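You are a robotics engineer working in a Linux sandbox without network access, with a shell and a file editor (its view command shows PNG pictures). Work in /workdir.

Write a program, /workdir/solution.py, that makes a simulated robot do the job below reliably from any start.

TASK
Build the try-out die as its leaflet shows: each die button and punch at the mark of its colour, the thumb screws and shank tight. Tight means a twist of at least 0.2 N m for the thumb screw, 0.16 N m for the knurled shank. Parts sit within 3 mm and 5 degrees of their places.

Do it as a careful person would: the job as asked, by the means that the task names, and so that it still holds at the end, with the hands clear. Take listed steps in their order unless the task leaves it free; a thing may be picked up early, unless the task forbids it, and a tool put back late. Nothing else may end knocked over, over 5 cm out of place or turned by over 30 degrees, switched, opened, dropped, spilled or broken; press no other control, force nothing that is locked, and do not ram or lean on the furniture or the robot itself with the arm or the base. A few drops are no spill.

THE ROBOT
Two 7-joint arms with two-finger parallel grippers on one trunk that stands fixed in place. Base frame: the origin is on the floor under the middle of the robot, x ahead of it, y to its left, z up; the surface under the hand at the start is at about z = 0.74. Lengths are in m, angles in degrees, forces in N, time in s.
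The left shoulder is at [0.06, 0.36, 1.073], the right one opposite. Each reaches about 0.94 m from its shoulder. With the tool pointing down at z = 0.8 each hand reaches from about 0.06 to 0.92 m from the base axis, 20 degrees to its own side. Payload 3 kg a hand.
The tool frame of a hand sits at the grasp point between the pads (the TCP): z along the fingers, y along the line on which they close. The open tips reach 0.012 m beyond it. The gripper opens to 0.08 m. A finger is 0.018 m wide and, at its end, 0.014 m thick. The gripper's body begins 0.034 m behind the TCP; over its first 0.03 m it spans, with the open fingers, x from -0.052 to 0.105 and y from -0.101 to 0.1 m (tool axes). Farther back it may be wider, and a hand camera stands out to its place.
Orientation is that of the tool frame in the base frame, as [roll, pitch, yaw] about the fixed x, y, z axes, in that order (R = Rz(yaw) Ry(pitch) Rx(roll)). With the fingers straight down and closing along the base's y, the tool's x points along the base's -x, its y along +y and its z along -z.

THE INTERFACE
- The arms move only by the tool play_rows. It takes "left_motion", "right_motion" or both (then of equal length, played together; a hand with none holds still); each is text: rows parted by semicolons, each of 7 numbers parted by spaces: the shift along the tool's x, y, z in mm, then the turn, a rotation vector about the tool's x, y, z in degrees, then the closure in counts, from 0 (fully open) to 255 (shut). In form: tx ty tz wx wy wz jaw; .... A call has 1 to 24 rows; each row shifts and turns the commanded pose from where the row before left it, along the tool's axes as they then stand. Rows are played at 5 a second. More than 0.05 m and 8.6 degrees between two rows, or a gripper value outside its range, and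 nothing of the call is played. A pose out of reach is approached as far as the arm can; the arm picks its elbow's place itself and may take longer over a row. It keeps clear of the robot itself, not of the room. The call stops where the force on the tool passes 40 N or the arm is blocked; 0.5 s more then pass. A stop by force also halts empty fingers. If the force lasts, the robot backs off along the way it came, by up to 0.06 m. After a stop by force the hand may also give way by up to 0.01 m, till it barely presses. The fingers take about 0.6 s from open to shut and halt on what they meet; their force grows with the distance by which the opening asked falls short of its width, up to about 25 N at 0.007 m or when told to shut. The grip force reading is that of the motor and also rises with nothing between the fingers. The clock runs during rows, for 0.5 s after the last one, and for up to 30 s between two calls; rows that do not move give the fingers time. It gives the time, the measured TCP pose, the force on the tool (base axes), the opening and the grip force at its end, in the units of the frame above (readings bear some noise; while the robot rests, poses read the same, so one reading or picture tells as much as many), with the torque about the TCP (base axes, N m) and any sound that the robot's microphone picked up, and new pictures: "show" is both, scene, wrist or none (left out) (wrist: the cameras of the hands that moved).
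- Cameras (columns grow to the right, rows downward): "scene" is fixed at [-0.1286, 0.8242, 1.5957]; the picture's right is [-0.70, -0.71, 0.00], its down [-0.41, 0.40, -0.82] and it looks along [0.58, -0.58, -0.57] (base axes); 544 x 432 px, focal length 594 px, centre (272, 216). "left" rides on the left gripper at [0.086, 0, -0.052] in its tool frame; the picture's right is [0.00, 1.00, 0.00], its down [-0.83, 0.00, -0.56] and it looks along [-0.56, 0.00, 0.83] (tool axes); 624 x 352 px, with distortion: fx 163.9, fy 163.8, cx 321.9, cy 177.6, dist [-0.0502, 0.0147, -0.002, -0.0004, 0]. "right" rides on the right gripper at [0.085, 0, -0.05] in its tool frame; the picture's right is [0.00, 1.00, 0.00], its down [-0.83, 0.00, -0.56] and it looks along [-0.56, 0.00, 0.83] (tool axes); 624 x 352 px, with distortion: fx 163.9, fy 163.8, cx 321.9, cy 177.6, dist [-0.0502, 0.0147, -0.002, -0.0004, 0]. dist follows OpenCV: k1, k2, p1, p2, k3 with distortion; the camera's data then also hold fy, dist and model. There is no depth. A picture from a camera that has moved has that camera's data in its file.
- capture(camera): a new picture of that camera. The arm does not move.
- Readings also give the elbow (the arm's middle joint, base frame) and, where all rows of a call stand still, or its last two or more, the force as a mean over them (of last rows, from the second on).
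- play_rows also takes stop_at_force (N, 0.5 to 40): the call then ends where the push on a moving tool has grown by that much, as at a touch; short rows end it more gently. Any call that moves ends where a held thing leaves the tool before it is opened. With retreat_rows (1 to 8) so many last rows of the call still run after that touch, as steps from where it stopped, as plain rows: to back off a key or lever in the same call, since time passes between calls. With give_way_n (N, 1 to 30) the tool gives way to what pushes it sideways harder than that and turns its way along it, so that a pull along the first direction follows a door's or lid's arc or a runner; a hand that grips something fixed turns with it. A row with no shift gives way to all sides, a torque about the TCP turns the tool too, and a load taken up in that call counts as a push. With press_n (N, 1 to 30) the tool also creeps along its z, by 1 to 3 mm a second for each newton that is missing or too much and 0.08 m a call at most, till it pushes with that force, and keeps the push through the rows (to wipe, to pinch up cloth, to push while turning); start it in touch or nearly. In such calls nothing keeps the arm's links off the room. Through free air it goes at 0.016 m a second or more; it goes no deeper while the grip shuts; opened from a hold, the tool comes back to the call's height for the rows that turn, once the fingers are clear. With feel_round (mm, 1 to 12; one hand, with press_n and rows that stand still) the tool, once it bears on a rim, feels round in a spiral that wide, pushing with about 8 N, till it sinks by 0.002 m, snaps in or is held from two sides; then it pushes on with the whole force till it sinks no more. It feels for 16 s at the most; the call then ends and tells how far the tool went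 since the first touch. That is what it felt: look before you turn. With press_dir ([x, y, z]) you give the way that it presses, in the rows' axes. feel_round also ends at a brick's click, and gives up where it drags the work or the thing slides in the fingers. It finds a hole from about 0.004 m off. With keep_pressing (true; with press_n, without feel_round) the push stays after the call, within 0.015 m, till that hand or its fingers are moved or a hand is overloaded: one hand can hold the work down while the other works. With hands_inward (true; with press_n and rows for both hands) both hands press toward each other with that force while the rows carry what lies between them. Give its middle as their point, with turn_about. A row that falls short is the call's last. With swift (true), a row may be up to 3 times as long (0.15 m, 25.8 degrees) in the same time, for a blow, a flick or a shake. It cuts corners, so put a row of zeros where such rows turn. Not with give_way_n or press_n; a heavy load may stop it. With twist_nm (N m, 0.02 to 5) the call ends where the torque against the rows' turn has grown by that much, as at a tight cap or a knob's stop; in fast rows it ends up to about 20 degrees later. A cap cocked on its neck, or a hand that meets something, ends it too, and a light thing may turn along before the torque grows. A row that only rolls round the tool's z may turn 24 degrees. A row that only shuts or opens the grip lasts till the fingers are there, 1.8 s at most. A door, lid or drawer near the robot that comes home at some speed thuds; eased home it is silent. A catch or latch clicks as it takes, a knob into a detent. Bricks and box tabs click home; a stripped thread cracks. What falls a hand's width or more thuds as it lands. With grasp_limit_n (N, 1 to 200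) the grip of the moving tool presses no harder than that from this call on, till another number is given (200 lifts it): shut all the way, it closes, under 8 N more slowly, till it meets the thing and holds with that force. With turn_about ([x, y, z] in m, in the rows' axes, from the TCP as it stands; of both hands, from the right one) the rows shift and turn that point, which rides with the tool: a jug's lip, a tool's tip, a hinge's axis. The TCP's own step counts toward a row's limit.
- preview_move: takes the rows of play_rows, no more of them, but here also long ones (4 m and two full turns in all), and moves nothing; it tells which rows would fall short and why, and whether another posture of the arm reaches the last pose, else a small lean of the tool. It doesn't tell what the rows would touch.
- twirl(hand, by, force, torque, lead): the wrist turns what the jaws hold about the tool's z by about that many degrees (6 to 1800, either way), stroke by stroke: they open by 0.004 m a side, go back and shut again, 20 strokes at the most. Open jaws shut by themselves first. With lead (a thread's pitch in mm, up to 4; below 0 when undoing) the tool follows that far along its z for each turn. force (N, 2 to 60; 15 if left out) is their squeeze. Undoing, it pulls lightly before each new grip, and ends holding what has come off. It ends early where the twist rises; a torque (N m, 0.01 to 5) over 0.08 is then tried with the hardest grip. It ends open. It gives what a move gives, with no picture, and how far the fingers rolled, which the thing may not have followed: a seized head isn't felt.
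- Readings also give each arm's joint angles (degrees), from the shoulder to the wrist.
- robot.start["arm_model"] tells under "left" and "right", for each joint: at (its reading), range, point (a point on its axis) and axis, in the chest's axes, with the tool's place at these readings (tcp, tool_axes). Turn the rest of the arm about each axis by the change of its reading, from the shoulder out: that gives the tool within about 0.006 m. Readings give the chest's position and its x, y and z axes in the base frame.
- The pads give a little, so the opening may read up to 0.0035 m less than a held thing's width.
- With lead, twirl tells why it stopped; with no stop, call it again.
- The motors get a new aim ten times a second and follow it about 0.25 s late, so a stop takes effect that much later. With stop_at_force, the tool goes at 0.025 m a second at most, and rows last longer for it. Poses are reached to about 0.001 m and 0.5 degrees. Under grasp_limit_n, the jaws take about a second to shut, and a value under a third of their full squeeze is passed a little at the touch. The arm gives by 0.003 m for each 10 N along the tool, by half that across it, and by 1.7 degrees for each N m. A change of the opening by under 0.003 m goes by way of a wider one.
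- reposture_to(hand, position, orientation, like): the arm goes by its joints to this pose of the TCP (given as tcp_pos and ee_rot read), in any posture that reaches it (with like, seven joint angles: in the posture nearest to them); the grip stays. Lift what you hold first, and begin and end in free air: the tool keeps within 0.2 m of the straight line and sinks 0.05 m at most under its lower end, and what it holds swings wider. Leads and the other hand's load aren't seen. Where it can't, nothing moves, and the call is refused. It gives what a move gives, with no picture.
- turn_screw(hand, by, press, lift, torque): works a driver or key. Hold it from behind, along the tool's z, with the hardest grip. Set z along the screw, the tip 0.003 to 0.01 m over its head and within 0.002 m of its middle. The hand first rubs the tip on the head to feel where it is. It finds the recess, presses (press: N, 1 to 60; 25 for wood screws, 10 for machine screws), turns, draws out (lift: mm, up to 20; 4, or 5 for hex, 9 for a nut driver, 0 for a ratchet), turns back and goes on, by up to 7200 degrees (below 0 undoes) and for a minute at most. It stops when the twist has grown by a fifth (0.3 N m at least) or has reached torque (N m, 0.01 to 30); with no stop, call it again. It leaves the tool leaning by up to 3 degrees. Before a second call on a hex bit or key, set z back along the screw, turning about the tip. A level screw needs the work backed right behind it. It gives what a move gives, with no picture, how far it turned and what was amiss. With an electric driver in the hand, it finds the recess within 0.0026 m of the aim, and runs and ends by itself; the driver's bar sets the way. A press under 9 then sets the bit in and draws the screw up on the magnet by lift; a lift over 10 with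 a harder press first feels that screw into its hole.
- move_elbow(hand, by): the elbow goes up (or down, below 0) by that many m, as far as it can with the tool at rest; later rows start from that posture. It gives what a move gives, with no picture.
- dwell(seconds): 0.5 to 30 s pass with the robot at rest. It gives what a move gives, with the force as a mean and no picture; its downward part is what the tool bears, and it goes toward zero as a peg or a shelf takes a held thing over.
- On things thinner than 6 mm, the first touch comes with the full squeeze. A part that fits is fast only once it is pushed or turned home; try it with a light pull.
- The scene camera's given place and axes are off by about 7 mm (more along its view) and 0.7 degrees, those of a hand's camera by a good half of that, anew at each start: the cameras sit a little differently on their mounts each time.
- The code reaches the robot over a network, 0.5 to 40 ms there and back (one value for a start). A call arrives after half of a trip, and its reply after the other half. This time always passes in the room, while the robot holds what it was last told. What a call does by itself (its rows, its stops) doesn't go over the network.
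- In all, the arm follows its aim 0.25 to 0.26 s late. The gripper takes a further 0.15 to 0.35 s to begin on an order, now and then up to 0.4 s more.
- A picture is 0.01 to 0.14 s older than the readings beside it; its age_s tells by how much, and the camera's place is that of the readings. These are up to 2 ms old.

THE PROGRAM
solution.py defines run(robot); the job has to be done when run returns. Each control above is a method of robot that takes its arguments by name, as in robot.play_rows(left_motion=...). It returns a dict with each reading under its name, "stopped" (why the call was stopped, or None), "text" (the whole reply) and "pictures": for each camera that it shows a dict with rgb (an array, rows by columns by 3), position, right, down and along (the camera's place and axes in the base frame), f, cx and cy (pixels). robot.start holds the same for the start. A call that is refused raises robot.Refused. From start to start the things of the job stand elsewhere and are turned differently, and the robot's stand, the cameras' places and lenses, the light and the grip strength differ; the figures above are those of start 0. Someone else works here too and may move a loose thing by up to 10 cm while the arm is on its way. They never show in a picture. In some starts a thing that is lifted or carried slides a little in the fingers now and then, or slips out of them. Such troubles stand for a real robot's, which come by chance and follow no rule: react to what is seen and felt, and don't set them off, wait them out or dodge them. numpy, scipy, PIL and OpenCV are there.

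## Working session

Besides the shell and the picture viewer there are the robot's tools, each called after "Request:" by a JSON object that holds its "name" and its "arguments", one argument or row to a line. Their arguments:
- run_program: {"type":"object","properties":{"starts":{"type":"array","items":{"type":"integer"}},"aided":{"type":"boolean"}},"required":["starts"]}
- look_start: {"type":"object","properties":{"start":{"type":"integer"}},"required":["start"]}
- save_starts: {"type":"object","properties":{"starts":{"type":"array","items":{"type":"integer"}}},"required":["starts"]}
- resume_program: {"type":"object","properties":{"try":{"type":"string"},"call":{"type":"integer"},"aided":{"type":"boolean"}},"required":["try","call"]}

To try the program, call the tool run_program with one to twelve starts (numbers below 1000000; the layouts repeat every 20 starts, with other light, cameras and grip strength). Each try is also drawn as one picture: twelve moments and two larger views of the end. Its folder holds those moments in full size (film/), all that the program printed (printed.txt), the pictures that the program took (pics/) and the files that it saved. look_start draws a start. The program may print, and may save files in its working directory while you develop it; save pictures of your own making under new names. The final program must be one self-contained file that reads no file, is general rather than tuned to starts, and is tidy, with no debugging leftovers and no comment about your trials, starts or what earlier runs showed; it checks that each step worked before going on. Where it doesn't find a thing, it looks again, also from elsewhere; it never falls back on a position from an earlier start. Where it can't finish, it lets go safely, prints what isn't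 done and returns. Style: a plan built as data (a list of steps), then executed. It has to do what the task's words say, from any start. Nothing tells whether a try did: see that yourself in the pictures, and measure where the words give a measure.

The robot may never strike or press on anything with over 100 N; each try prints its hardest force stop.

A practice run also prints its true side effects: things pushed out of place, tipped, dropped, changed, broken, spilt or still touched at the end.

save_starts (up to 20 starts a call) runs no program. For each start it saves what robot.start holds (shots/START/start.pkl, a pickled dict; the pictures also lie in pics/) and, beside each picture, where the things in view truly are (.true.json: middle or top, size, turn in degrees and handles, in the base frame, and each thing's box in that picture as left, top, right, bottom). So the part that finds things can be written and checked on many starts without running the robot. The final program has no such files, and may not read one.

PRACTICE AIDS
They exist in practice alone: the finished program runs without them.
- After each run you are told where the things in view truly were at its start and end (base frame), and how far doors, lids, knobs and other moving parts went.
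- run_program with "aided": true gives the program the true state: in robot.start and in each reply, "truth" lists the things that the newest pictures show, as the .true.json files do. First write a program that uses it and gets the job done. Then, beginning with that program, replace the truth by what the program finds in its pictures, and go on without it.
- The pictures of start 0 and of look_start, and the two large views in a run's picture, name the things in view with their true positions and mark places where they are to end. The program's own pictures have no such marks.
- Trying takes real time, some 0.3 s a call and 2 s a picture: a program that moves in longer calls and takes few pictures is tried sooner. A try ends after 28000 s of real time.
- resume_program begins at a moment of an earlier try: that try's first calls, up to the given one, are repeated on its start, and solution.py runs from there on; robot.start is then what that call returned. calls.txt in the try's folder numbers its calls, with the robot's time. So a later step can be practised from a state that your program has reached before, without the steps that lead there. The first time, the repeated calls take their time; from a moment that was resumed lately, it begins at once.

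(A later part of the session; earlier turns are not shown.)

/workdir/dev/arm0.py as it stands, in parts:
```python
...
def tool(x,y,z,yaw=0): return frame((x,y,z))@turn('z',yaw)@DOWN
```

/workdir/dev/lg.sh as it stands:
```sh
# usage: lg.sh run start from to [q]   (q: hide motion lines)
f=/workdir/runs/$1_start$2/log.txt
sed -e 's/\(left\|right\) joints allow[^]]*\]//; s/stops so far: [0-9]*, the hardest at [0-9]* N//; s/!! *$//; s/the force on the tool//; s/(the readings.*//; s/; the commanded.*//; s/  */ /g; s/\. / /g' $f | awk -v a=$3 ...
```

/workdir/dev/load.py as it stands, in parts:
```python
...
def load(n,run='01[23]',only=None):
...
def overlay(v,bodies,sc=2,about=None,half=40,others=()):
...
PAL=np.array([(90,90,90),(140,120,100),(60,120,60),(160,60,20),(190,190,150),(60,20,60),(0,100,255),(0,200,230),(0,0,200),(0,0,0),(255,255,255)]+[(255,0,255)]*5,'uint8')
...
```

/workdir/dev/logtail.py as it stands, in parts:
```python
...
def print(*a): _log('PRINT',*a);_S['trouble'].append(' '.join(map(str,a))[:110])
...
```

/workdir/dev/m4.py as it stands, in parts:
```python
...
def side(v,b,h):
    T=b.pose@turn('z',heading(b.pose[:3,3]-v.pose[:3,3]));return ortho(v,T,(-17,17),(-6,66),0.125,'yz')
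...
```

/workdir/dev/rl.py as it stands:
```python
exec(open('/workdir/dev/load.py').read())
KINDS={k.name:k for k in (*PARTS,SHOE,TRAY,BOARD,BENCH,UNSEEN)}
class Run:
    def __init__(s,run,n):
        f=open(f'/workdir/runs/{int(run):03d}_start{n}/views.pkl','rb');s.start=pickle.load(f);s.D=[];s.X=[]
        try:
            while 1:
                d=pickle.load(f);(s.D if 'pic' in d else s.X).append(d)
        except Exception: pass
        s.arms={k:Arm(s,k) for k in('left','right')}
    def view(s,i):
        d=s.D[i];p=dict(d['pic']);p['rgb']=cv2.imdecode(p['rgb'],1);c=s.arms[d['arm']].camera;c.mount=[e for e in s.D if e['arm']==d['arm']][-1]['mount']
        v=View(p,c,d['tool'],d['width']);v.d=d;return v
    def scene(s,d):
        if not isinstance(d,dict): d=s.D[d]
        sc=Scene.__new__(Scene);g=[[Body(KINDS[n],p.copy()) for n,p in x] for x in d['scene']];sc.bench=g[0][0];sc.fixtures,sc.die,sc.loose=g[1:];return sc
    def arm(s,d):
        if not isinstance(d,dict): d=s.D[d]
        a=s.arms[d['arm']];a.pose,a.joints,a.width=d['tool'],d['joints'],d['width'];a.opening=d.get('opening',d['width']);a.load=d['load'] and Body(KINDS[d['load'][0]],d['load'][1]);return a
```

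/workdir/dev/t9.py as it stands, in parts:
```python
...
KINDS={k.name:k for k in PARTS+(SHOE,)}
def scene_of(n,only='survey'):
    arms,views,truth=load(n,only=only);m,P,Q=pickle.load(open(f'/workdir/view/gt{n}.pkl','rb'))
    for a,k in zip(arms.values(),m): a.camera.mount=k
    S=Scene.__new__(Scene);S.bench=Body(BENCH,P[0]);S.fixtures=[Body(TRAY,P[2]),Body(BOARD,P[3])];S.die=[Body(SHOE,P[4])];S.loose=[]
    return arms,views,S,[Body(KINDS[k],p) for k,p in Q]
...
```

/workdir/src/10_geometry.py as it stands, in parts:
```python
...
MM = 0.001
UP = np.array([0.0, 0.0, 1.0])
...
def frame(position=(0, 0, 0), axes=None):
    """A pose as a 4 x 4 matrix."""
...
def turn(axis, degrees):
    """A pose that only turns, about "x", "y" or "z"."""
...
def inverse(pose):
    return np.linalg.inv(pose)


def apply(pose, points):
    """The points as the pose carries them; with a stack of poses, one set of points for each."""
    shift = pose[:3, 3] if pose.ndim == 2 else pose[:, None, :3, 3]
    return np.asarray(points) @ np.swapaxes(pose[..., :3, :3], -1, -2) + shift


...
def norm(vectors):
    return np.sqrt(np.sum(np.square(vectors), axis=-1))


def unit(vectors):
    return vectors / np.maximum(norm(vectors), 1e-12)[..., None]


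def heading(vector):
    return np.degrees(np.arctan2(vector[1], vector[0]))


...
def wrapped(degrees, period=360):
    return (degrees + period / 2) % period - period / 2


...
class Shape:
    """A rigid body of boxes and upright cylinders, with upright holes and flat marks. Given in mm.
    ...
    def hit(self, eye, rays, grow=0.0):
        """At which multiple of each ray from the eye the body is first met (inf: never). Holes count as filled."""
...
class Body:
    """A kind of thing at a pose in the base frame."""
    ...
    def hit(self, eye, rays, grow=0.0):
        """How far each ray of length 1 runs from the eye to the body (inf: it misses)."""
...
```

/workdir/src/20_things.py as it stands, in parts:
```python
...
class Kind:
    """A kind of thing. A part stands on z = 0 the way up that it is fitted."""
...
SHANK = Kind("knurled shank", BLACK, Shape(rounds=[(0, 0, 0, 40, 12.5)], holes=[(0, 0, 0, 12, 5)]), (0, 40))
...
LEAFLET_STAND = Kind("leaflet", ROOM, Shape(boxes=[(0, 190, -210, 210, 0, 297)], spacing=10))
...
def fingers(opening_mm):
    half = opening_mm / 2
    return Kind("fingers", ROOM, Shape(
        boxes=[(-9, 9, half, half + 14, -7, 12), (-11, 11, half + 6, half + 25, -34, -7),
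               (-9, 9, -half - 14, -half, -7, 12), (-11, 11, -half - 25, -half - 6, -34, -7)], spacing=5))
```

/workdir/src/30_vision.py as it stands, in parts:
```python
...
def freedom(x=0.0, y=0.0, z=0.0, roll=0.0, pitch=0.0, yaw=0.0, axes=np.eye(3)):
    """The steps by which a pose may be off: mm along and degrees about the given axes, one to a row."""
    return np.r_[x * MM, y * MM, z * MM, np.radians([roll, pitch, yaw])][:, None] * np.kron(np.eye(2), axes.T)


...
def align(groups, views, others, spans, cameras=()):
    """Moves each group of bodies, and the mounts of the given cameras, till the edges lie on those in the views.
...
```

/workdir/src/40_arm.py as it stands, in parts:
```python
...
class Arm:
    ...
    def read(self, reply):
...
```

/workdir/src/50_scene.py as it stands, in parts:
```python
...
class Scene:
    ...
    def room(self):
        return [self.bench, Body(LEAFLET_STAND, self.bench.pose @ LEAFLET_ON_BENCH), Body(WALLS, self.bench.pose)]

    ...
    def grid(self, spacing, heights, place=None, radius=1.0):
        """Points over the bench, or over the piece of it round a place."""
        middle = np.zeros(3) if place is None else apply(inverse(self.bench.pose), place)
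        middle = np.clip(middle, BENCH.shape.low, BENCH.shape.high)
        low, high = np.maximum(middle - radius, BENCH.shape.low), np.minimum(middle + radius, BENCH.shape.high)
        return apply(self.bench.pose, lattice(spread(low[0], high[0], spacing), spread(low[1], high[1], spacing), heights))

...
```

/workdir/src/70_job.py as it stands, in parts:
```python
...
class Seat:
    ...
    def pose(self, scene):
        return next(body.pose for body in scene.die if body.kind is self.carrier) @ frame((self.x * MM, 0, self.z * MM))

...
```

```bash
cd /workdir && sh dev/lg.sh 015 24 0 9999 q | head -90
```

```text
 0.0 STEP find the parts cpu 1
 2.9 overview
 63.6 lock_on guide plate 0.71 (0.0s)
 63.6 lock_on punch plate 0.75 (0.0s)
 63.6 lock_on top plate 0.72 (0.0s)
 63.6 find_parts missing [] (21.1s)
 63.6 STEP bring the die shoe within reach cpu 32
 63.6 plan_drag (array([0.08, 0 , 0 ]), array([0 , 0.07, 0 ])) (0.5s)
 100.9 lock_on die shoe 0.75 (0.0s)
 100.9 find_die die shoe [ 601.1 -171.5 740 ] y91.2 t0.0 err [ 0.1 0.5 -0.5] trueT 0 (0.0s)
 122.2 lock_on die shoe 0.74 (0.0s)
 122.2 find_die die shoe [ 598.8 -101.4 740 ] y91.4 t0.0 err [-0.2 0.6 -0.5] trueT 0 (0.0s)
 122.2 plan_drag None (0.5s)
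 122.2 STEP fit the gold die button cpu 34
 134.2 find_parts missing [] (2.2s)
 134.2 holds False gold die button [527.7 191.8 740.1] y11.9 t0.0 err [-0.3 0.8 0.1] trueT 0 off [-71.8 318.2 -13.9] (0.0s)
 134.2 plan_transfer gold die button [527.7 191.8 740.1] y11.9 t0.0 err [-0.3 0.8 0.1] trueT 0 right cost 1.9 lean 0 hold [-0 0 19.] y180.0 t180.0 out [ 0 0 30.] (1.9s)
 134.2 take gold die button
 161.4 lock_on gold die button 0.68 (0.0s)
 161.4 check_load gold die button [528.9 191.7 770.9] y12.3 t0.1 err [-0.1 0.7 -0.1] trueT 1 hold [-1.1 0.1 18.5] y-180.0 t179.9 (0.2s)
 161.4 put
 173.6  move_ r 1 by=0.029551263829925123 [ 600 -127 795.4] F [1.0, 0.4, -0.6] w 14.9
 174.6 lock_on gold die button 0.68 (0.0s)
 174.6 check_load gold die button [ 598.9 -126.2 776.8] y121.0 t0.4 err [ 0 -0.2 -0.2] trueT 0 hold [-1 0.2 18.5] y-180.0 t179.9 (0.2s)
 174.6 lock_on die shoe 0.71 (0.0s)
 174.6 find_die die shoe [ 598.8 -101.8 740 ] y91.4 t0.0 err [-0.2 0.2 -0.5] trueT 0 (0.0s)
 178.8 lower True (0.0s)
 178.8 let_go
 194.3 lock_on die shoe 0.69 (0.0s)
 194.3 find_die die shoe [ 598.8 -101.7 740 ] y91.4 t0.0 err [-0.2 0.3 -0.5] trueT 0 (0.1s)
 194.3 find_parts missing [] (0.9s)
 194.3 holds True gold die button [ 599.8 -126.4 753 ] y-3.6 t0.0 err [-0.2 0.6 -1 ] trueT 0 off [ 0.4 0.3 -1 ] (0.0s)
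 194.3 STEP fit the black die button cpu 43
 212.9 find_parts missing [] (1.8s)
 212.9 holds False black die button [544 334.2 740.2] y-9.4 t0.0 err [0 0.2 0.2] trueT 0 off [-54.8 435.9 -13.8] (0.0s)
 212.9 plan_transfer black die button [544 334.2 740.2] y-9.4 t0.0 err [0 0.2 0.2] trueT 0 left cost 4.5 lean 10 hold [-2.8 0 24.3] y180.0 t170.0 out [ 0 0 30.] (4.3s)
 212.9 take black die button
 234.0 lock_on black die button 0.38 (0.1s)
 234.0 check_load black die button [543 333 768.8] y-174.4 t0.4 err [-0.9 0 0.8] trueT 0 hold [-3.4 0.1 23.8] y-180.0 t169.7 (0.3s)
 234.0 put
 248.1 lock_on black die button 0.43 (0.1s)
 248.1 check_load black die button [ 598.3 -100.5 774.3] y-58.7 t0.5 err [ 0.3 -0.5 0.3] trueT 1 hold [-3.4 0.1 23.8] y-180.0 t169.6 (0.3s)
 248.1 lock_on die shoe 0.57 (0.4s)
 248.1 find_die die shoe [ 599.4 -101.5 740 ] y91.5 t0.0 err [ 0.4 0.5 -0.5] trueT 0 (0.4s)
 253.8 lower True (0.0s)
 253.8 let_go
 268.1 lock_on die shoe 0.59 (1.3s)
 268.1 find_die die shoe [ 598.9 -101.5 740 ] y91.5 t0.0 err [-0.1 0.5 -0.5] trueT 0 (1.3s)
 268.1 find_parts missing ['black die button'] (0.3s)
 268.1 CHEAT []
 268.1 holds True black die button [ 599.4 -101.5 754 ] y-58.5 t0.0 err [ 0.4 -0.5 0 ] trueT 0 off [ 0.5 -0 0 ] (0.0s)
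 268.1 STEP fit the silver die button cpu 55
 281.1 find_parts missing [] (1.4s)
 281.1 holds False silver die button [611.4 288.4 752.2] y17.8 t0.0 err [0.4 0.4 0.2] trueT 0 off [ 13.2 364.9 -1.8] (0.0s)
 281.1 plan_transfer silver die button [611.4 288.4 752.2] y17.8 t0.0 err [0.4 0.4 0.2] trueT 0 left cost 1.9 lean 0 hold [-0 0 19.] y180.0 t180.0 out [ 0 0 30.] (2.2s)
 281.1 take silver die button
 297.1  play_ l 10 [611.9 289.1 801.6] F [0.7, 0.1, -0.3] w 0.0 [ 6 28 1 125 -1 27 26.] !! stopped in row 10 (left hand): the held thing left the tool
 297.1 PRINT fit the silver die button: the silver die button slipped out of the fingers
 297.1 recover
 297.1 let_go
 311.0 find_parts missing [] (3.0s)
 311.0 holds False silver die button [624.7 264.3 760.1] y37.2 t89.2 err [-0.3 0 0.2] trueT 90 off [ 21.5 349.5 -3.8] (0.0s)
 311.0 plan_transfer silver die button [624.7 264.3 760.1] y37.2 t89.2 err [-0.3 0 0.2] trueT 90 BLOCKED (3.4s)
 311.0 plan_transfer silver die button [624.7 264.3 760.1] y37.2 t89.2 err [-0.3 0 0.2] trueT 90 left cost 4.6 lean 19 hold [-11.3 0 14.1] y180.0 t110.0 out [ 0 0 30.] (1.1s)
 311.0 plan_transfer silver die button [624.7 264.3 760.1] y37.2 t89.2 err [-0.3 0 0.2] trueT 90 left cost 6.7 lean 9 hold [-11.8 0 12.1] y180.0 t100.0 out [ 0 0 30.] (0.4s)
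 311.0 take silver die button
 324.5  move_ l 1 by=0.01832000912885512 [618 277 800.1] F [-0.1, -0.6, 0.0] w 29.6
 335.6 lock_on silver die button 0.52 (0.1s)
 335.6 check_load silver die button [626.3 263.7 789.9] y-161.9 t90.0 err [ 0.3 -1.7 0.9] trueT 90 hold [-13.2 -0 13.7] y-179.4 t109.0 (0.3s)
 335.6 put
 353.0 lock_on silver die button 0.65 (0.1s)
 353.0 check_load silver die button [ 537.6 -276.9 755.2] y-179.5 t0.5 err [-0.4 0 -1.8] trueT 180 hold [-13.1 0.3 13.7] y179.4 t108.5 (0.3s)
 356.1 lower True (0.0s)
 356.1 let_go
 367.2  move_ l 1 by=0.01968373697275494 [ 360.8 396 1072.9] F [0.0, -1.0, 1.1] w 24.6
 379.2 find_parts missing [] (1.0s)
 379.2 holds False silver die button [ 540.8 -277 739.9] y6.0 t0.0 off [ -57.4 -200.5 -14.1] (0.0s)
 379.2 plan_transfer silver die button [ 540.8 -277 739.9] y6.0 t0.0 right cost 1.9 lean 0 hold [-0 0 19.] y180.0 t180.0 out [ 0 0 30.] (2.3s)
 379.2 take silver die button
 401.4 lock_on silver die button 0.57 (0.1s)
 401.4 check_load silver die button [ 541.8 -277.2 770.2] y6.1 t0.9 err [ 1 -0.2 0.2] trueT 180 hold [-0.6 0.1 18.8] y-180.0 t179.6 (0.4s)
 401.4 put
 411.1 lock_on silver die button 0.65 (0.0s)
 411.1 check_load silver die button [598.5 -74.7 776.5] y-58.2 t0.3 err [ 0.5 -0.8 -0.5] trueT 179 hold [-0.8 0.1 19 ] y-180.0 t179.4 (0.3s)
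 411.1 lock_on die shoe 0.66 (0.0s)
 411.1 find_die die shoe [ 599 -101.4 740 ] y91.3 t0.0 err [ 0 0.6 -0.5] trueT 0 (0.0s)
 416.8 lower True (0.0s)
 416.8 let_go
 430.9 lock_on die shoe 0.69 (0.1s)
 430.9 find_die die shoe [ 599.1 -101.5 740 ] y91.3 t0.0 (0.1s)
```

```bash
cd /workdir && sh dev/lg.sh 015 32 0 9999 q | awk '/STEP fit the guide/{p=1} p' | head -70; echo; sh dev/lg.sh 015 35 0 9999 q | awk '/STEP fit the punch plate/{p=1} p' | head -50
```

```text
 519.5 STEP fit the guide plate cpu 91
 529.4  move_ l 1 by=0.022317946960558555 [ 356.3 395.4 1074.6] F [0.1, -0.7, 0.2] w 80.3
 539.4  move_ r 1 by=0.023162500752204718 [ 762.4 -512.7 818.2] F [0.2, -0.8, 0.1] w 79.8
 543.2 lock_on guide plate 0.60 (0.5s)
 543.2 lock_on guide plate 0.60 (0.5s)
 543.2 lock_on guide plate 0.58 (0.5s)
 543.2 lock_on guide plate 0.75 (0.0s)
 543.2 lock_on top plate 0.69 (0.5s)
 543.2 lock_on top plate 0.68 (0.0s)
 543.2 find_parts missing [] (3.2s)
 543.2 holds False guide plate [ 761.5 -442.1 761.8] y-86.8 t0.0 err [ 0.5 -0.1 -0.2] trueT 0 off [ 157.1 -332.4 -16.2] (0.0s)
 543.2 plan_transfer guide plate [ 761.5 -442.1 761.8] y-86.8 t0.0 err [ 0.5 -0.1 -0.2] trueT 0 right cost 2.0 lean 0 hold [-0 0 12.] y0.0 t180.0 out [ 0 0 70.] (0.3s)
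 543.2 take guide plate
 568.3 lock_on guide plate 0.65 (0.1s)
 568.3 check_load guide plate [ 760.5 -441.5 831.6] y-86.4 t0.7 err [-0.5 0.5 0.6] trueT 0 hold [-0.7 0.1 12.1] y-0.0 t179.5 (0.3s)
 568.3 put
 578.6 lock_on guide plate 0.59 (0.1s)
 578.6 check_load guide plate [ 605.2 -109.7 858.7] y-97.5 t0.3 err [ 0.2 0.3 -0.3] trueT 0 hold [-0.5 0.1 12.2] y-0.1 t179.4 (0.3s)
 578.6 lock_on die shoe 0.57 (0.7s)
 578.6 find_die die shoe [ 599.4 -103.9 740 ] y-98.2 t0.0 err [-4.6 6.1 -0.5] trueT 0 (0.7s)
 581.4 lock_on guide plate 0.63 (0.1s)
 581.4 check_load guide plate [ 599.9 -103.1 859.5] y-98.0 t0.1 err [-0.1 1 0.5] trueT 1 hold [-0.8 0.1 12.3] y-0.1 t179.2 (0.3s)
 581.4 lock_on die shoe 0.58 (0.7s)
 581.4 find_die die shoe [594.5 -97.7 740 ] y-98.7 t0.0 err [-9.5 12.3 -0.5] trueT 0 (0.8s)
 587.8  play_ r 24 give_=2 stop_=10 [594.9 -99.1 856.1] F [-0.2, 0.1, -2.8] w 39.9 !! stopped in row 6 (right hand): changed by as much as was asked
 604.9  play_ r 5 press=8 feel_=4 [ 595.3 -100.4 856.2] F [0.4, -0.2, 2.7] w 39.9 !! the right tool went since the first touch: [0.0003, -0.0015, -0.0001]
 606.2  play_ r 24 give_=2 stop_=10 [ 594.6 -100.5 855.9] F [0.0, -0.3, -2.3] w 39.9 !! stopped in row 4 (right hand): changed by as much as was asked
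 623.3  play_ r 5 press=8 feel_=4 [ 595.3 -101.1 856 ] F [0.6, -0.3, 2.6] w 39.9 !! the right tool went since the first touch: [-0.0003, -0.0011, -0.0001]
 624.4  play_ r 24 give_=2 stop_=10 [ 594.7 -101.7 856.1] F [-1.2, -1.3, 0.1] w 39.9 !! stopped in row 4 (right hand): changed by as much as was asked
 641.3  play_ r 5 press=8 feel_=4 [ 596 -100.8 855.8] F [0.5, 0.6, 3.1] w 39.9 !! the right tool went since the first touch: [0.0006, 0.0002, -0.0001]
 642.6  play_ r 24 give_=2 stop_=10 [ 595.5 -101 855.8] F [-1.0, -0.6, -0.9] w 39.9 !! stopped in row 5 (right hand): changed by as much as was asked
 642.6 lower False (0.1s)
 646.4 lock_on guide plate 0.62 (0.0s)
 646.4 check_load guide plate [594.7 -98 859.3] y-98.9 t0.1 err [-0.3 0 0.3] trueT 1 hold [-0.5 0.1 11.9] y-0.1 t179.2 (0.2s)
 646.4 lock_on die shoe 0.58 (0.8s)
 646.4 find_die die shoe [585.3 -91.7 740 ] y-99.6 t0.0 err [-18.7 18.3 -0.5] trueT 0 (0.8s)
 646.4 PRINT fit the guide plate: the guide plate does not go in
 646.4 recover
 646.4 put
 659.4 lock_on guide plate 0.62 (0.0s)
 659.4 check_load guide plate [ 761.5 -442 805.3] y-86.7 t0.2 err [-0.4 -0 0.3] trueT 1 hold [-0.2 0.1 11.7] y0.0 t179.2 (0.2s)
 666.1 lower True (0.0s)
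 666.1 let_go
 682.5 lock_on guide plate 0.59 (0.5s)
 682.5 lock_on guide plate 0.59 (0.5s)
 682.5 lock_on guide plate 0.41 (0.5s)
 682.5 lock_on guide plate 0.72 (0.0s)
 682.5 lock_on top plate 0.68 (0.5s)
 682.5 lock_on top plate 0.67 (0.0s)
 682.5 find_parts missing [] (3.1s)
 682.5 holds False guide plate [ 762.6 -442.3 761.8] y-86.7 t0.0 err [-0.4 -0.3 -0.2] trueT 0 off [ 177.3 -350.5 -16.2] (0.0s)
 682.5 plan_transfer guide plate [ 762.6 -442.3 761.8] y-86.7 t0.0 err [-0.4 -0.3 -0.2] trueT 0 right cost 1.7 lean 10 hold [-0.9 0 9.9] y0.0 t170.0 out [ 0 0 70.] (0.4s)
 682.5 take guide plate
 706.5 lock_on guide plate 0.58 (0.1s)
 706.5 check_load guide plate [ 762.5 -443.2 831.9] y-86.6 t0.2 err [-0.5 -0.2 -0.1] trueT 0 hold [-0.9 0.1 9.3] y0.1 t169.7 (0.3s)
 706.5 put
 717.1 lock_on guide plate 0.54 (0.1s)
 717.1 check_load guide plate [585.9 -91.4 857.4] y-99.5 t1.1 err [-0.1 -0.5 1.4] trueT 0 hold [-1.3 0.1 12.7] y0.1 t168.7 (0.3s)
 717.1 lock_on die shoe 0.41 (0.6s)
 717.1 PRINT fit the guide plate: the die shoe is not in sight
 717.1 recover
 717.1 put
 730.1 lock_on guide plate 0.60 (0.0s)
 730.1 check_load guide plate [ 763 -443.9 806 ] y-86.7 t0.9 err [-0 0.1 0 ] trueT 1 hold [-1.6 0.1 13.4] y0.1 t169.5 (0.2s)
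 738.5 lower True (0.0s)
 738.5 let_go
 756.0 lock_on guide plate 0.60 (0.5s)
 756.0 lock_on guide plate 0.60 (0.5s)
 756.0 lock_on guide plate 0.42 (0.5s)
 756.0 lock_on guide plate 0.72 (0.0s)

1358.7 STEP fit the punch plate cpu 267
1379.4 lock_on punch plate 0.67 (0.0s)
1379.4 lock_on punch plate 0.67 (0.5s)
1379.4 lock_on punch plate 0.67 (0.0s)
1379.4 lock_on top plate 0.75 (0.0s)
1379.4 lock_on top plate 0.49 (0.3s)
1379.4 lock_on top plate 0.74 (0.3s)
1379.4 lock_on top plate 0.75 (0.0s)
1379.4 find_parts missing [] (2.0s)
1379.4 holds False punch plate [ 583.8 -386.1 762 ] y83.1 t0.0 err [-0.2 -0.1 -0 ] trueT 0 off [ -13 -331.5 -56 ] (0.0s)
1379.4 plan_transfer punch plate [ 583.8 -386.1 762 ] y83.1 t0.0 err [-0.2 -0.1 -0 ] trueT 0 right cost 0.6 lean 0 hold [-0 0 13.] y180.0 t180.0 out [ 0 0 30.] (0.2s)
1379.4 take punch plate
1394.5 lock_on punch plate 0.72 (0.0s)
1394.5 check_load punch plate [ 584.2 -386.1 792.1] y-97.0 t0.2 err [ 0.2 -0.1 0.1] trueT 0 hold [ 0.3 -0 12.7] y180.0 t179.8 (0.3s)
1394.5 put
1404.9 lock_on punch plate 0.64 (0.0s)
1404.9 check_load punch plate [596.2 -55 859.8] y87.2 t0.4 err [0.2 1 0.8] trueT 0 hold [ 0.3 0 12.8] y-180.0 t179.8 (0.2s)
1404.9 lock_on die shoe 0.61 (0.9s)
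1404.9 find_die die shoe [582.8 -58 740 ] y-92.7 t0.0 err [-14.2 -3 -0.5] trueT 0 (0.9s)
1408.5 lock_on punch plate 0.66 (0.0s)
1408.5 check_load punch plate [582.2 -57.9 859.3] y87.2 t0.4 err [0.2 0.1 0.3] trueT 0 hold [ 0.3 0 12.8] y-180.0 t179.8 (0.2s)
1408.5 lock_on die shoe 0.61 (0.9s)
1408.5 find_die die shoe [568.7 -60.8 740 ] y-92.7 t0.0 err [-28.3 -5.8 -0.5] trueT 0 (1.0s)
1412.1 lock_on punch plate 0.65 (0.0s)
1412.1 check_load punch plate [569.1 -60.8 858.3] y87.2 t0.2 err [0.1 0.2 0.3] trueT 0 hold [ 0.3 0 12.8] y-180.0 t179.8 (0.2s)
1412.1 lock_on die shoe 0.60 (0.9s)
1412.1 find_die die shoe [554.7 -64.3 740 ] y-92.7 t0.0 err [-42.3 -9.3 -0.5] trueT 0 (0.9s)
1412.1 PRINT fit the punch plate: the punch plate does not go in
1412.1 recover
1412.1 put
1423.3 lock_on punch plate 0.64 (0.0s)
1423.3 check_load punch plate [ 585 -386 807.5] y83.6 t0.6 err [-0 -0.1 0.5] trueT 1 hold [ 0.5 0 12.7] y-180.0 t179.8 (0.3s)
1429.4 lower True (0.0s)
1429.4 let_go
1442.8 lock_on punch plate 0.70 (0.5s)
1442.8 lock_on punch plate 0.70 (0.5s)
1442.8 lock_on punch plate 0.70 (0.5s)
1442.8 lock_on punch plate 0.70 (0.0s)
1442.8 lock_on top plate 0.68 (0.0s)
1442.8 lock_on top plate 0.69 (0.5s)
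1442.8 lock_on top plate 0.68 (0.0s)
1442.8 find_parts missing [] (3.3s)
1442.8 holds False punch plate [ 583.9 -386.6 762.3] y83.1 t0.9 err [-0.2 0.5 0.3] trueT 0 off [ 29.1 -322.2 -55.7] (0.0s)
1442.8 plan_transfer punch plate [ 583.9 -386.6 762.3] y83.1 t0.9 err [-0.2 0.5 0.3] trueT 0 right cost 0.6 lean 1 hold [-0 0 11.] y180.0 t180.0 out [ 0 0 30.] (0.2s)
1442.8 take punch plate
1458.1 lock_on punch plate 0.70 (0.0s)
1458.1 check_load punch plate [ 583.3 -386.6 791.9] y83.1 t1.0 err [0.2 0.4 0.9] trueT 1 hold [-0.2 0 10.2] y-180.0 t179.8 (0.2s)
1458.1 put
1468.8 lock_on punch plate 0.66 (0.0s)
1468.8 check_load punch plate [556.3 -64.2 858.9] y87.1 t0.3 err [ 0.3 -0.1 0.9] trueT 1 hold [-0.1 0 10.2] y-180.0 t179.8 (0.2s)
```

```bash
cd /workdir && export OMP_NUM_THREADS=1 && cat > /tmp/a.py <<'E'
exec(open('dev/rl.py').read())
R=Run(15,40);print(len(R.D))
for i in (5,60,150,170,176,177,178):
    d=R.D[i];print(i,d['t'],d['load'] and d['load'][0],len(d['truth']),[t['name'][:9] for t in d['truth']])
print(R.D[177]['truth'][3:6])
for i,d in enumerate(R.D):
    for t in d['truth']:
        if 'shank' in t['name'] and d['t']>1790: print(i,d['t'],t);break
E
python /tmp/a.py | cut -c1-420 | head -20; sh dev/lg.sh 015 24 430 9999 q | head -12; cat dev/p1.py dev/par.sh dev/ed.py
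```

```text
234
5 23.9 None 16 ['die shoe', 'gold die ', 'gold punc', 'black die', 'black pun', 'silver di', 'silver pu', 'brass col', 'die sprin', 'brass col', 'die sprin', 'guide pla', 'punch pla', 'top plate', 'thumb scr', 'thumb scr']
60 436.2 None 16 ['die shoe', 'gold die ', 'gold punc', 'black die', 'black pun', 'silver di', 'silver pu', 'brass col', 'die sprin', 'brass col', 'die sprin', 'guide pla', 'punch pla', 'top plate', 'thumb scr', 'thumb scr']
150 1236.0 None 16 ['die shoe', 'gold die ', 'gold punc', 'black die', 'black pun', 'silver di', 'silver pu', 'brass col', 'die sprin', 'brass col', 'die sprin', 'guide pla', 'punch pla', 'top plate', 'thumb scr', 'thumb scr']
170 1761.1 None 16 ['die shoe', 'gold die ', 'gold punc', 'black die', 'black pun', 'silver di', 'silver pu', 'brass col', 'die sprin', 'brass col', 'die sprin', 'guide pla', 'punch pla', 'top plate', 'thumb scr', 'thumb scr']
176 1803.8 knurled shank 16 ['die shoe', 'gold die ', 'gold punc', 'black die', 'black pun', 'silver di', 'silver pu', 'brass col', 'die sprin', 'brass col', 'die sprin', 'guide pla', 'punch pla', 'top plate', 'thumb scr', 'thumb scr']
177 1817.8 None 16 ['die shoe', 'gold die ', 'gold punc', 'black die', 'black pun', 'silver di', 'silver pu', 'brass col', 'die sprin', 'brass col', 'die sprin', 'guide pla', 'punch pla', 'top plate', 'thumb scr', 'thumb scr']
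178 1820.6 None 16 ['die shoe', 'gold die ', 'gold punc', 'black die', 'black pun', 'silver di', 'silver pu', 'brass col', 'die sprin', 'brass col', 'die sprin', 'guide pla', 'punch pla', 'top plate', 'thumb scr', 'thumb scr']
[{'name': 'black die button', 'centre': [0.588, -0.05, 0.764], 'size': [0.016, 0.016, 0.02], 'yaw': -168.0, 'tilt': 0, 'foot_top_z': [0.754, 0.774]}, {'name': 'black punch', 'centre': [0.588, -0.05, 0.809], 'size': [0.015, 0.015, 0.059], 'yaw': 124.0, 'tilt': 0, 'foot_top_z': [0.78, 0.839]}, {'name': 'silver die button', 'centre': [0.588, -0.025, 0.764], 'size': [0.016, 0.016, 0.02], 'yaw': -167.0, 'tilt': 0, 'foot_t
 430.9 lock_on die shoe 0.69 (0.1s)
 430.9 find_die die shoe [ 599.1 -101.5 740 ] y91.3 t0.0 (0.1s)
 430.9 find_parts missing ['silver die button'] (0.8s)
 430.9 overview
 502.9 lock_on die shoe 0.74 (0.4s)
 502.9 find_die die shoe [ 598.9 -101.3 740 ] y91.4 t0.0 (0.5s)
 502.9 lock_on guide plate 0.72 (0.0s)
 502.9 lock_on guide plate 0.73 (0.0s)
 502.9 lock_on guide plate 0.82 (0.0s)
 502.9 lock_on guide plate 0.73 (0.7s)
 502.9 lock_on punch plate 0.76 (0.0s)
 502.9 lock_on punch plate 0.76 (0.8s)
exec(open('/workdir/dev/t9.py').read().split("if __name__")[0])
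def lean(p): return angle_between(p[:3,2],-UP)
def short(k): return ''.join(w[0] for w in k.name.split())+('l' if 'plate' in k.name else '')
def dragged(n):
    arms,views,S,G=scene_of(n,'none');S.loose=G;arms=list(arms.values());shoe=S.die[0];o=[]
    if n==11: next(g for g in G if g.kind is SHANK).pose=frame((.681,.114,.752))
    for k in range(3):
        d=plan_drag(arms,S)
        if not d: break
        post,sh=d
        for _ in range(10):
            lever,top=shoe.pose[:3,:3]@post,apply(shoe.pose,post);shoe.pose=frame(top+sh/10)@turn('z',np.degrees(np.cross(lever,sh/10)[2]/(lever@lever+SHOE_DRAG_RADIUS**2)))@frame(-top)@shoe.pose
        o.append((sh[:2]/MM).round())
    return arms,S,o
if __name__=='__main__':
 for n in map(int,sys.argv[1:]):
    arms,S,o=dragged(n);shoe=S.die[0];T0=time.time();head=' '.join(map(str,[n,*o,pr(shoe.pose)]));o=[]
    for seat in SEATS+[SHANK_SEAT]:
        part=min((p for p in S.loose if p.kind is seat.kind),key=lambda p:norm(p.middle-seat.pose(S)[:3,3]));t0=time.time();B=S.bodies(but=[part]);T=plan_transfer(arms,part,seat.target(S),B)
        def desc(T):
            if T.cost>=BLOCKED: return 'X'
            c,g,f=plan_release(T.arm,T.hold,T.width,T.target,B);return f"{T.arm.name[0]}{T.cost:.0f}({c:.0f}) L{lean(T.grasp):.0f}/{lean(T.target.poses[g]@inverse(T.hold)):.0f} f{f/MM:.0f}"+(' side' if len(T.shifts)>1 else '')
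        s=short(seat.kind)+(' T%.0f'%part.tilt if part.tilt>5 else '')+' '+desc(T)
        if T.cost>12:
            for tg in resting_places(part,S): s+=' > '+desc(plan_transfer(arms,part,tg,B))
        if T.cost>5.5 or time.time()-t0>8: o.append(s+' %.0fs'%(time.time()-t0))
        S.loose.remove(part);part.pose=seat.pose(S);S.die.append(part)
    print(head,'%.0fs'%(time.time()-T0),' | '.join(o),flush=True)
# par.sh script: all 20 layouts on two CPUs
export OMP_NUM_THREADS=1; cd /workdir
s=$1; shift; L=${*:-0 1 2 3 4 5 6 7 8 9 10 11 12 13 14 15 16 17 18 19}
echo $L | tr ' ' '\n' | xargs -P2 -I{} sh -c "python dev/$s {} > /tmp/par_{}.txt 2>&1"
for n in $L; do cut -c1-600 /tmp/par_$n.txt; done
def ed(f,*pairs):
    import glob
    f=glob.glob(f'/workdir/src/{f}*')[0] if '/' not in f else f;s=open(f).read()
    for a,b in zip(pairs[::2],pairs[1::2]):
        if isinstance(a,tuple):
            i=s.index(a[0]);j=s.index(a[1],i+1) if a[1] else len(s);s=s[:i]+b+s[j:]
        else:
            assert a in s,a;s=s.replace(a,b)
    open(f,'w').write(s)
```

```bash
cd /workdir && export OMP_NUM_THREADS=1 && cat > /tmp/a.py <<'E'
exec(open('dev/rl.py').read())
R=Run(15,24);ims=[]
for i,d in enumerate(R.D):
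    if 270<d['t']<432:
        t=[t for t in d['truth'] if t['name']=='silver die button']
        print(i,d['t'],len(d['truth']),t and (t[0]['centre'],t[0]['tilt']),end=' | ')
        p=np.array(t[0]['centre']) if t else np.array([.598,-.076,.77]) if d['t']>412 else np.array([.54,-.277,.75])
        ims.append(overlay(R.view(i),[],3,p,30))
cv2.imwrite('view/a.png',grid(ims,8))
E
python /tmp/a.py
```

```text
37 275.1 16 ([0.611, 0.288, 0.762], 0) | 38 278.1 16 ([0.611, 0.288, 0.762], 0) | 39 281.1 16 ([0.611, 0.288, 0.762], 0) | 40 289.8 16 ([0.611, 0.288, 0.762], 0) | 41 304.9 16 ([0.62, 0.273, 0.76], 90) | 42 307.8 16 ([0.62, 0.273, 0.76], 90) | 43 311.0 16 ([0.62, 0.273, 0.76], 90) | 44 325.5 16 ([0.62, 0.273, 0.76], 90) | 45 335.6 16 ([0.621, 0.274, 0.789], 90) | 46 353.0 16 ([0.538, -0.277, 0.767], 180) | 47 372.4 0 [] | 48 375.9 0 [] | 49 379.2 0 [] | 50 389.1 0 [] | 51 401.4 16 ([0.541, -0.277, 0.78], 180) | 52 411.1 16 ([0.598, -0.074, 0.787], 179) | 53 424.5 0 [] | 54 427.4 0 [] | 55 430.9 0 [] | 
```

View /workdir/view/a.png

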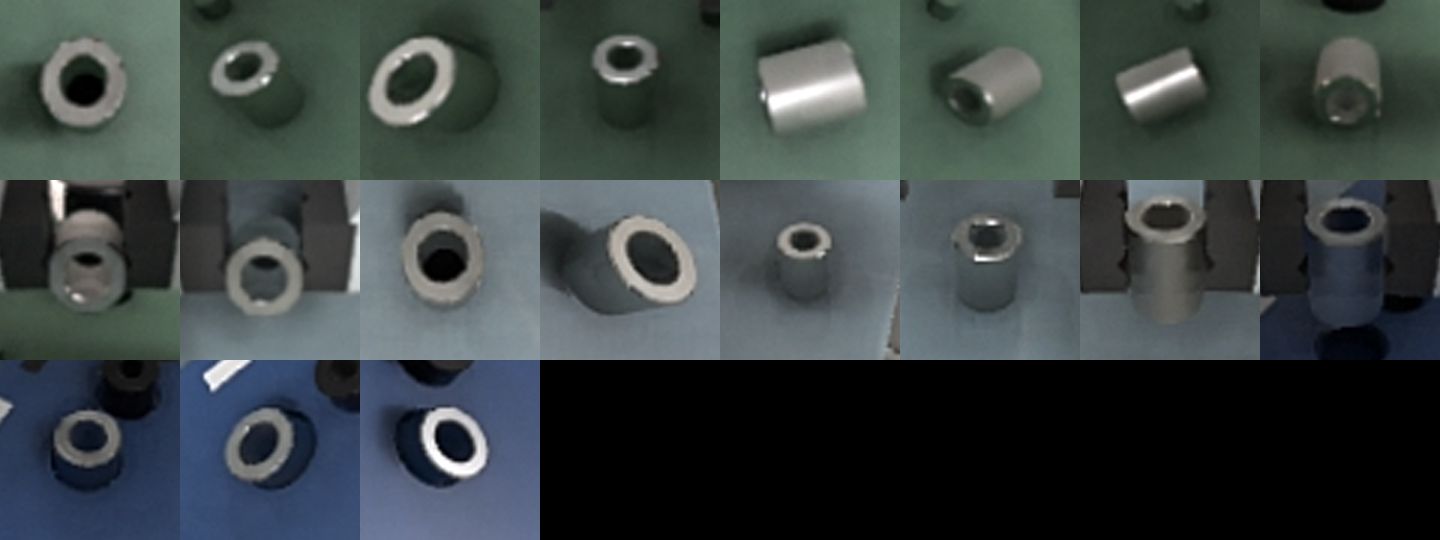

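```bash
cd /workdir && cat dev/t9.py; sed -n 1,22p dev/dims.py | cut -c1-260; df -h /workdir | tail -1; free -m
```

```text
exec(open('/workdir/dev/load.py').read())
KINDS={k.name:k for k in PARTS+(SHOE,)}
def scene_of(n,only='survey'):
    arms,views,truth=load(n,only=only);m,P,Q=pickle.load(open(f'/workdir/view/gt{n}.pkl','rb'))
    for a,k in zip(arms.values(),m): a.camera.mount=k
    S=Scene.__new__(Scene);S.bench=Body(BENCH,P[0]);S.fixtures=[Body(TRAY,P[2]),Body(BOARD,P[3])];S.die=[Body(SHOE,P[4])];S.loose=[]
    return arms,views,S,[Body(KINDS[k],p) for k,p in Q]
def report(found,G,tol=2):
    out=[];used=set()
    for t in G:
        c=[b for b in found if b.kind is t.kind];b=min(c,key=lambda b:norm(b.middle-t.middle)) if c else None
        if b is None or norm(b.middle-t.middle)>.03: out.append(f"MISS {t.kind.name} {(t.middle/MM).round()} T{t.tilt:.0f}");continue
        used.add(id(b));e=(b.middle-t.middle)/MM;dt=angle_between(b.pose[:3,2],t.pose[:3,2])
        if b.kind is GUIDE_PLATE and b.pose[:,0]@t.pose[:,0]<0: out.append('FLIPPED')
        if b.kind.ends_alike: dt=min(dt,180-dt)
        if norm(e)>tol or dt>4*tol: out.append(f"{t.kind.name} e{e.round(1)} dT{dt:.0f} T{t.tilt:.0f}")
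    out+=[f"extra {b.kind.name} {(b.middle/MM).round()} T{b.tilt:.0f}" for b in found if id(b) not in used]
    return '; '.join(out)
if __name__=='__main__':
  for n in map(int,sys.argv[1:]):
    arms,views,S,G=scene_of(n);t0=time.time();S.find_parts(views)
    print(n,'%.0fs'%(time.time()-t0),report(S.loose,G),flush=True)
exec(open('/workdir/dev/gt.py').read().split("if __name__")[0])
from scipy.spatial import cKDTree
def gt(n):
    arms,views,truth=load(n);m,P,Q=pickle.load(open(f'view/gt{n}.pkl','rb'))
    for a,k in zip(arms.values(),m): a.camera.mount=k
    return views,[Body(k,p) for k,p in zip((BENCH,LEAFLET_STAND,TRAY,BOARD,SHOE),P)]+[Body(KINDS[k],p) for k,p in Q]
def prim(s): return [s.boxes.reshape(-1,6)/MM,s.rounds/MM,s.holes/MM,s.marks.reshape(-1,6)/MM]
N={}
for n in range(0,20,1):
    views,B=gt(n)
    for b in B[2:]:
        s=b.shape;P=prim(s);size=sum(p.size for p in P);H,g=N.setdefault(b.kind.name,(np.zeros((size,size)),np.zeros(size),s))[:2]
        for v in views:
            if norm(v.eye-b.middle)>(.2 if b.kind.is_round else .3): continue
            X,nr,o,c=match_edges(v,b,B[1:],2)
            if not len(X): continue
            mv=v.project(X[:,None]+np.eye(3)*1e-5)-v.project(X)[:,None];sl=np.einsum('nij,nj->ni',mv,nr)/1e-5@b.pose[:3,:3]*MM
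            L=apply(inverse(b.pose),X)/MM;J=[]
            for gi,G in enumerate(P):
                for p in G:
                    if len(p)==6:
                        on=np.abs(np.repeat(L,2,1)-p)<1e-3;ins=np.all((L>p[::2]-1e-3)&(L<p[1::2]+1e-3),1)&(on.reshape(-1,3,2).any(2).sum(1)>=2)
/dev/vda        252G  3.5G   78G   5% /
               total        used        free      shared  buff/cache   available
Mem:            3984         308        3512          13         390        3676
Swap:              0           0           0
```

```bash
cd /workdir && export OMP_NUM_THREADS=1 && cat > dev/label.py <<'E'
# label.py N (survey data of layout N) | RUN_START (an aided run)
exec(open('/workdir/dev/t9.py').read().split("if __name__")[0])
exec(open('/workdir/dev/rl.py').read().split('\n',1)[1])
recognise=lambda rgb:(None,None)
def labels(v,B,unsure=()):
    "class + 16*bright + 32*bore; 15 = ignore"
    rays=v.camera.rays@v.pose[:3,:3].T.astype('f');eye=v.eye;depth=np.full(len(rays),np.inf,'f');lab=np.zeros(len(rays),'uint8')
    for b in B:
        d=b.hit(eye,rays);m=d<depth
        if not m.any(): continue
        depth[m]=d[m];c=np.full(m.sum(),b.kind.colour,'uint8')
        if b.kind.is_round:
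            L=apply(inverse(b.pose),eye+rays[m]*d[m,None]);side=np.zeros(len(L),bool)
            for x,y,z0,z1,r in b.shape.rounds: side|=(np.abs(norm(L[:,:2])-r)<5e-5)&(L[:,2]>z0)&(L[:,2]<z1)
            n=np.where(side[:,None],unit(L*(1,1,0)),UP)@b.pose[:3,:3].T;R=rays[m]
            c+=(16*((R-2*np.sum(R*n,1)[:,None]*n)[:,2]>0)).astype('uint8')
            for x,y,z0,z1,r in b.shape.holes: c+=(32*(~side&(norm(L[:,:2])<r)&(L[:,2]<z1+1e-4))).astype('uint8')
        if b.kind is LEAFLET_STAND: c[apply(inverse(b.pose),eye+rays[m]*d[m,None])[:,0]>.002]=15
        lab[m]=c
    for b in unsure: lab[b.hit(eye,rays,.004)<depth]=15
    lab[v.fingers.hit(eye,rays,2.5*MM)<depth-.004]=15;lab[v.fingers.hit(eye,rays,0)<depth]=15;lab[v.fingers.hit(eye,rays,-2.5*MM)<depth]=0
    lab[rays@v.tool[:3,2]<.33]=15
    return lab.reshape(v.rgb.shape[:2])
def pack(v): return np.clip(v.rgb*.8+.5,0,255).astype('uint8')
@functools.cache
def blob(r): return Kind('x',0,Shape(rounds=[(0,0,-r,r,r)]))
def run_bodies(R):
    "for each view: (view, sure bodies, unsure bodies) or None"
    C=collections.defaultdict(list);last=R.scene(len(R.D)-1)
    for i,d in enumerate(R.D):
        for n,p in [x for g in (d['scene'] or [])[2:] for x in g]: C[n].append(Body(KINDS[n],p))
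        for e in R.D[max(i-1,0):i+2]:
            if e['load'] and d['load']: C[e['load'][0]].append(Body(KINDS[e['load'][0]],d['tool']@e['load'][1]))
    for i,d in enumerate(R.D):
        if len(d['truth'] or [])<16: yield None;continue
        v=R.view(i);B=last.room[:2]+last.fixtures;U=[];T=list(d['truth'])
        for t in T:
            if t['name'] not in KINDS: continue
            k=KINDS[t['name']];c=np.array(t['centre']);dt=lambda b:min(abs(b.tilt-t['tilt']),abs(180-b.tilt-t['tilt']) if k.ends_alike else 99)
            near=[b for b in C[k.name] if norm(b.middle-c)<.002 and dt(b)<4 and (k.is_round or abs(wrapped(heading(b.pose[:,0])-t['yaw'],180))<2)]
            if t['tilt']<=1 or t['tilt']>=179: B.append(Body(k,frame(c)@turn('z',t['yaw'])@turn('x',180*(t['tilt']>90))@frame(-k.shape.middle)))
            elif near: B.append(Body(k,min(near,key=lambda b:norm(b.middle-c)+dt(b)*MM/3).pose))
            elif t['tilt']<=4: B.append(Body(k,frame(c)@turn('z',t['yaw'])@frame(-k.shape.middle)))
            else: U.append(Body(blob(round(k.shape.reach/MM)),frame(c)))
        if all(t['name']!=SHANK.name for t in T):
            if d['load'] and d['load'][0]==SHANK.name: B.append(Body(SHANK,d['tool']@d['load'][1]))
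            else:
                w=[Body(SHANK,p) for e in R.D[i:i+(4 if d['scene'] and d['scene'][3] else 30)] if e['scene'] for g in e['scene'][2:] for n,p in g if n==SHANK.name]
                w=w or [Body(SHANK,p) for e in R.D[:i] if e['scene'] for g in e['scene'][2:] for n,p in g if n==SHANK.name][-1:]
                if not w: yield None;continue
                if norm(w[0].middle-w[-1].middle)<.003: B.append(w[-1])
                else: U+=[w[0],w[-1]]
        for b in B[4:]:
            if norm(b.middle-v.eye)<.25: align([([b],freedom(.3,.3,.2,yaw=.3))],[v],B,(2,1.5,1.5))
        yield v,B,U
if __name__=='__main__':
  for n in sys.argv[1:]:
    if '_' in n:
        r,s,*T=n.split('_');R=Run(r,s);T=float(T[0]) if T else 1e9;o=[];seen=[]
        for x in run_bodies(R):
            if x and x[0].d['t']>T: break
            if x: o.append(np.dstack([pack(x[0]),labels(*x)]))
        np.save(f'data/r{r}_{s}.npy',np.array(o));print(n,len(R.D),len(o))
    else:
        arms,views,S,G=scene_of(int(n),None);B=S.room[:2]+S.fixtures+S.die+G
        if n=='11': next(g for g in G if g.kind is SHANK).pose=frame((.681,.114,.752))
        np.save(f'data/s{n}.npy',np.array([np.dstack([pack(v),labels(v,B)]) for v in views]))
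E
time sh dev/par.sh label.py 15_40_1900 15_35_1500 15_32_760 15_24 14_20 14_32 14_35 $(seq 0 19)
cat > /tmp/a.py <<'E'
exec(open('dev/load.py').read())
D=np.load('data/r15_40.npy',mmap_mode='r');ims=[]
for i in (70,101,135,160,178):
    a=np.array(D[i,:260,130:490])[::-1,::-1];l=a[...,3];ims+=[a[...,2::-1],(PAL[l&15]*np.where(l&32,.3,np.where(((l&15)>6)&((l&16)==0),.6,1))[...,None]).astype('uint8')]
cv2.imwrite('view/a.png',grid(ims,4))
E
python /tmp/a.py
```

```text
15_40_1900 234 194
15_35_1500 236 219
15_32_760 115 86
15_24 126 49
14_20 140 140
14_32 109 109
14_35 82 82
real	2m2.736s
user	3m25.229s
sys	0m33.059s
```

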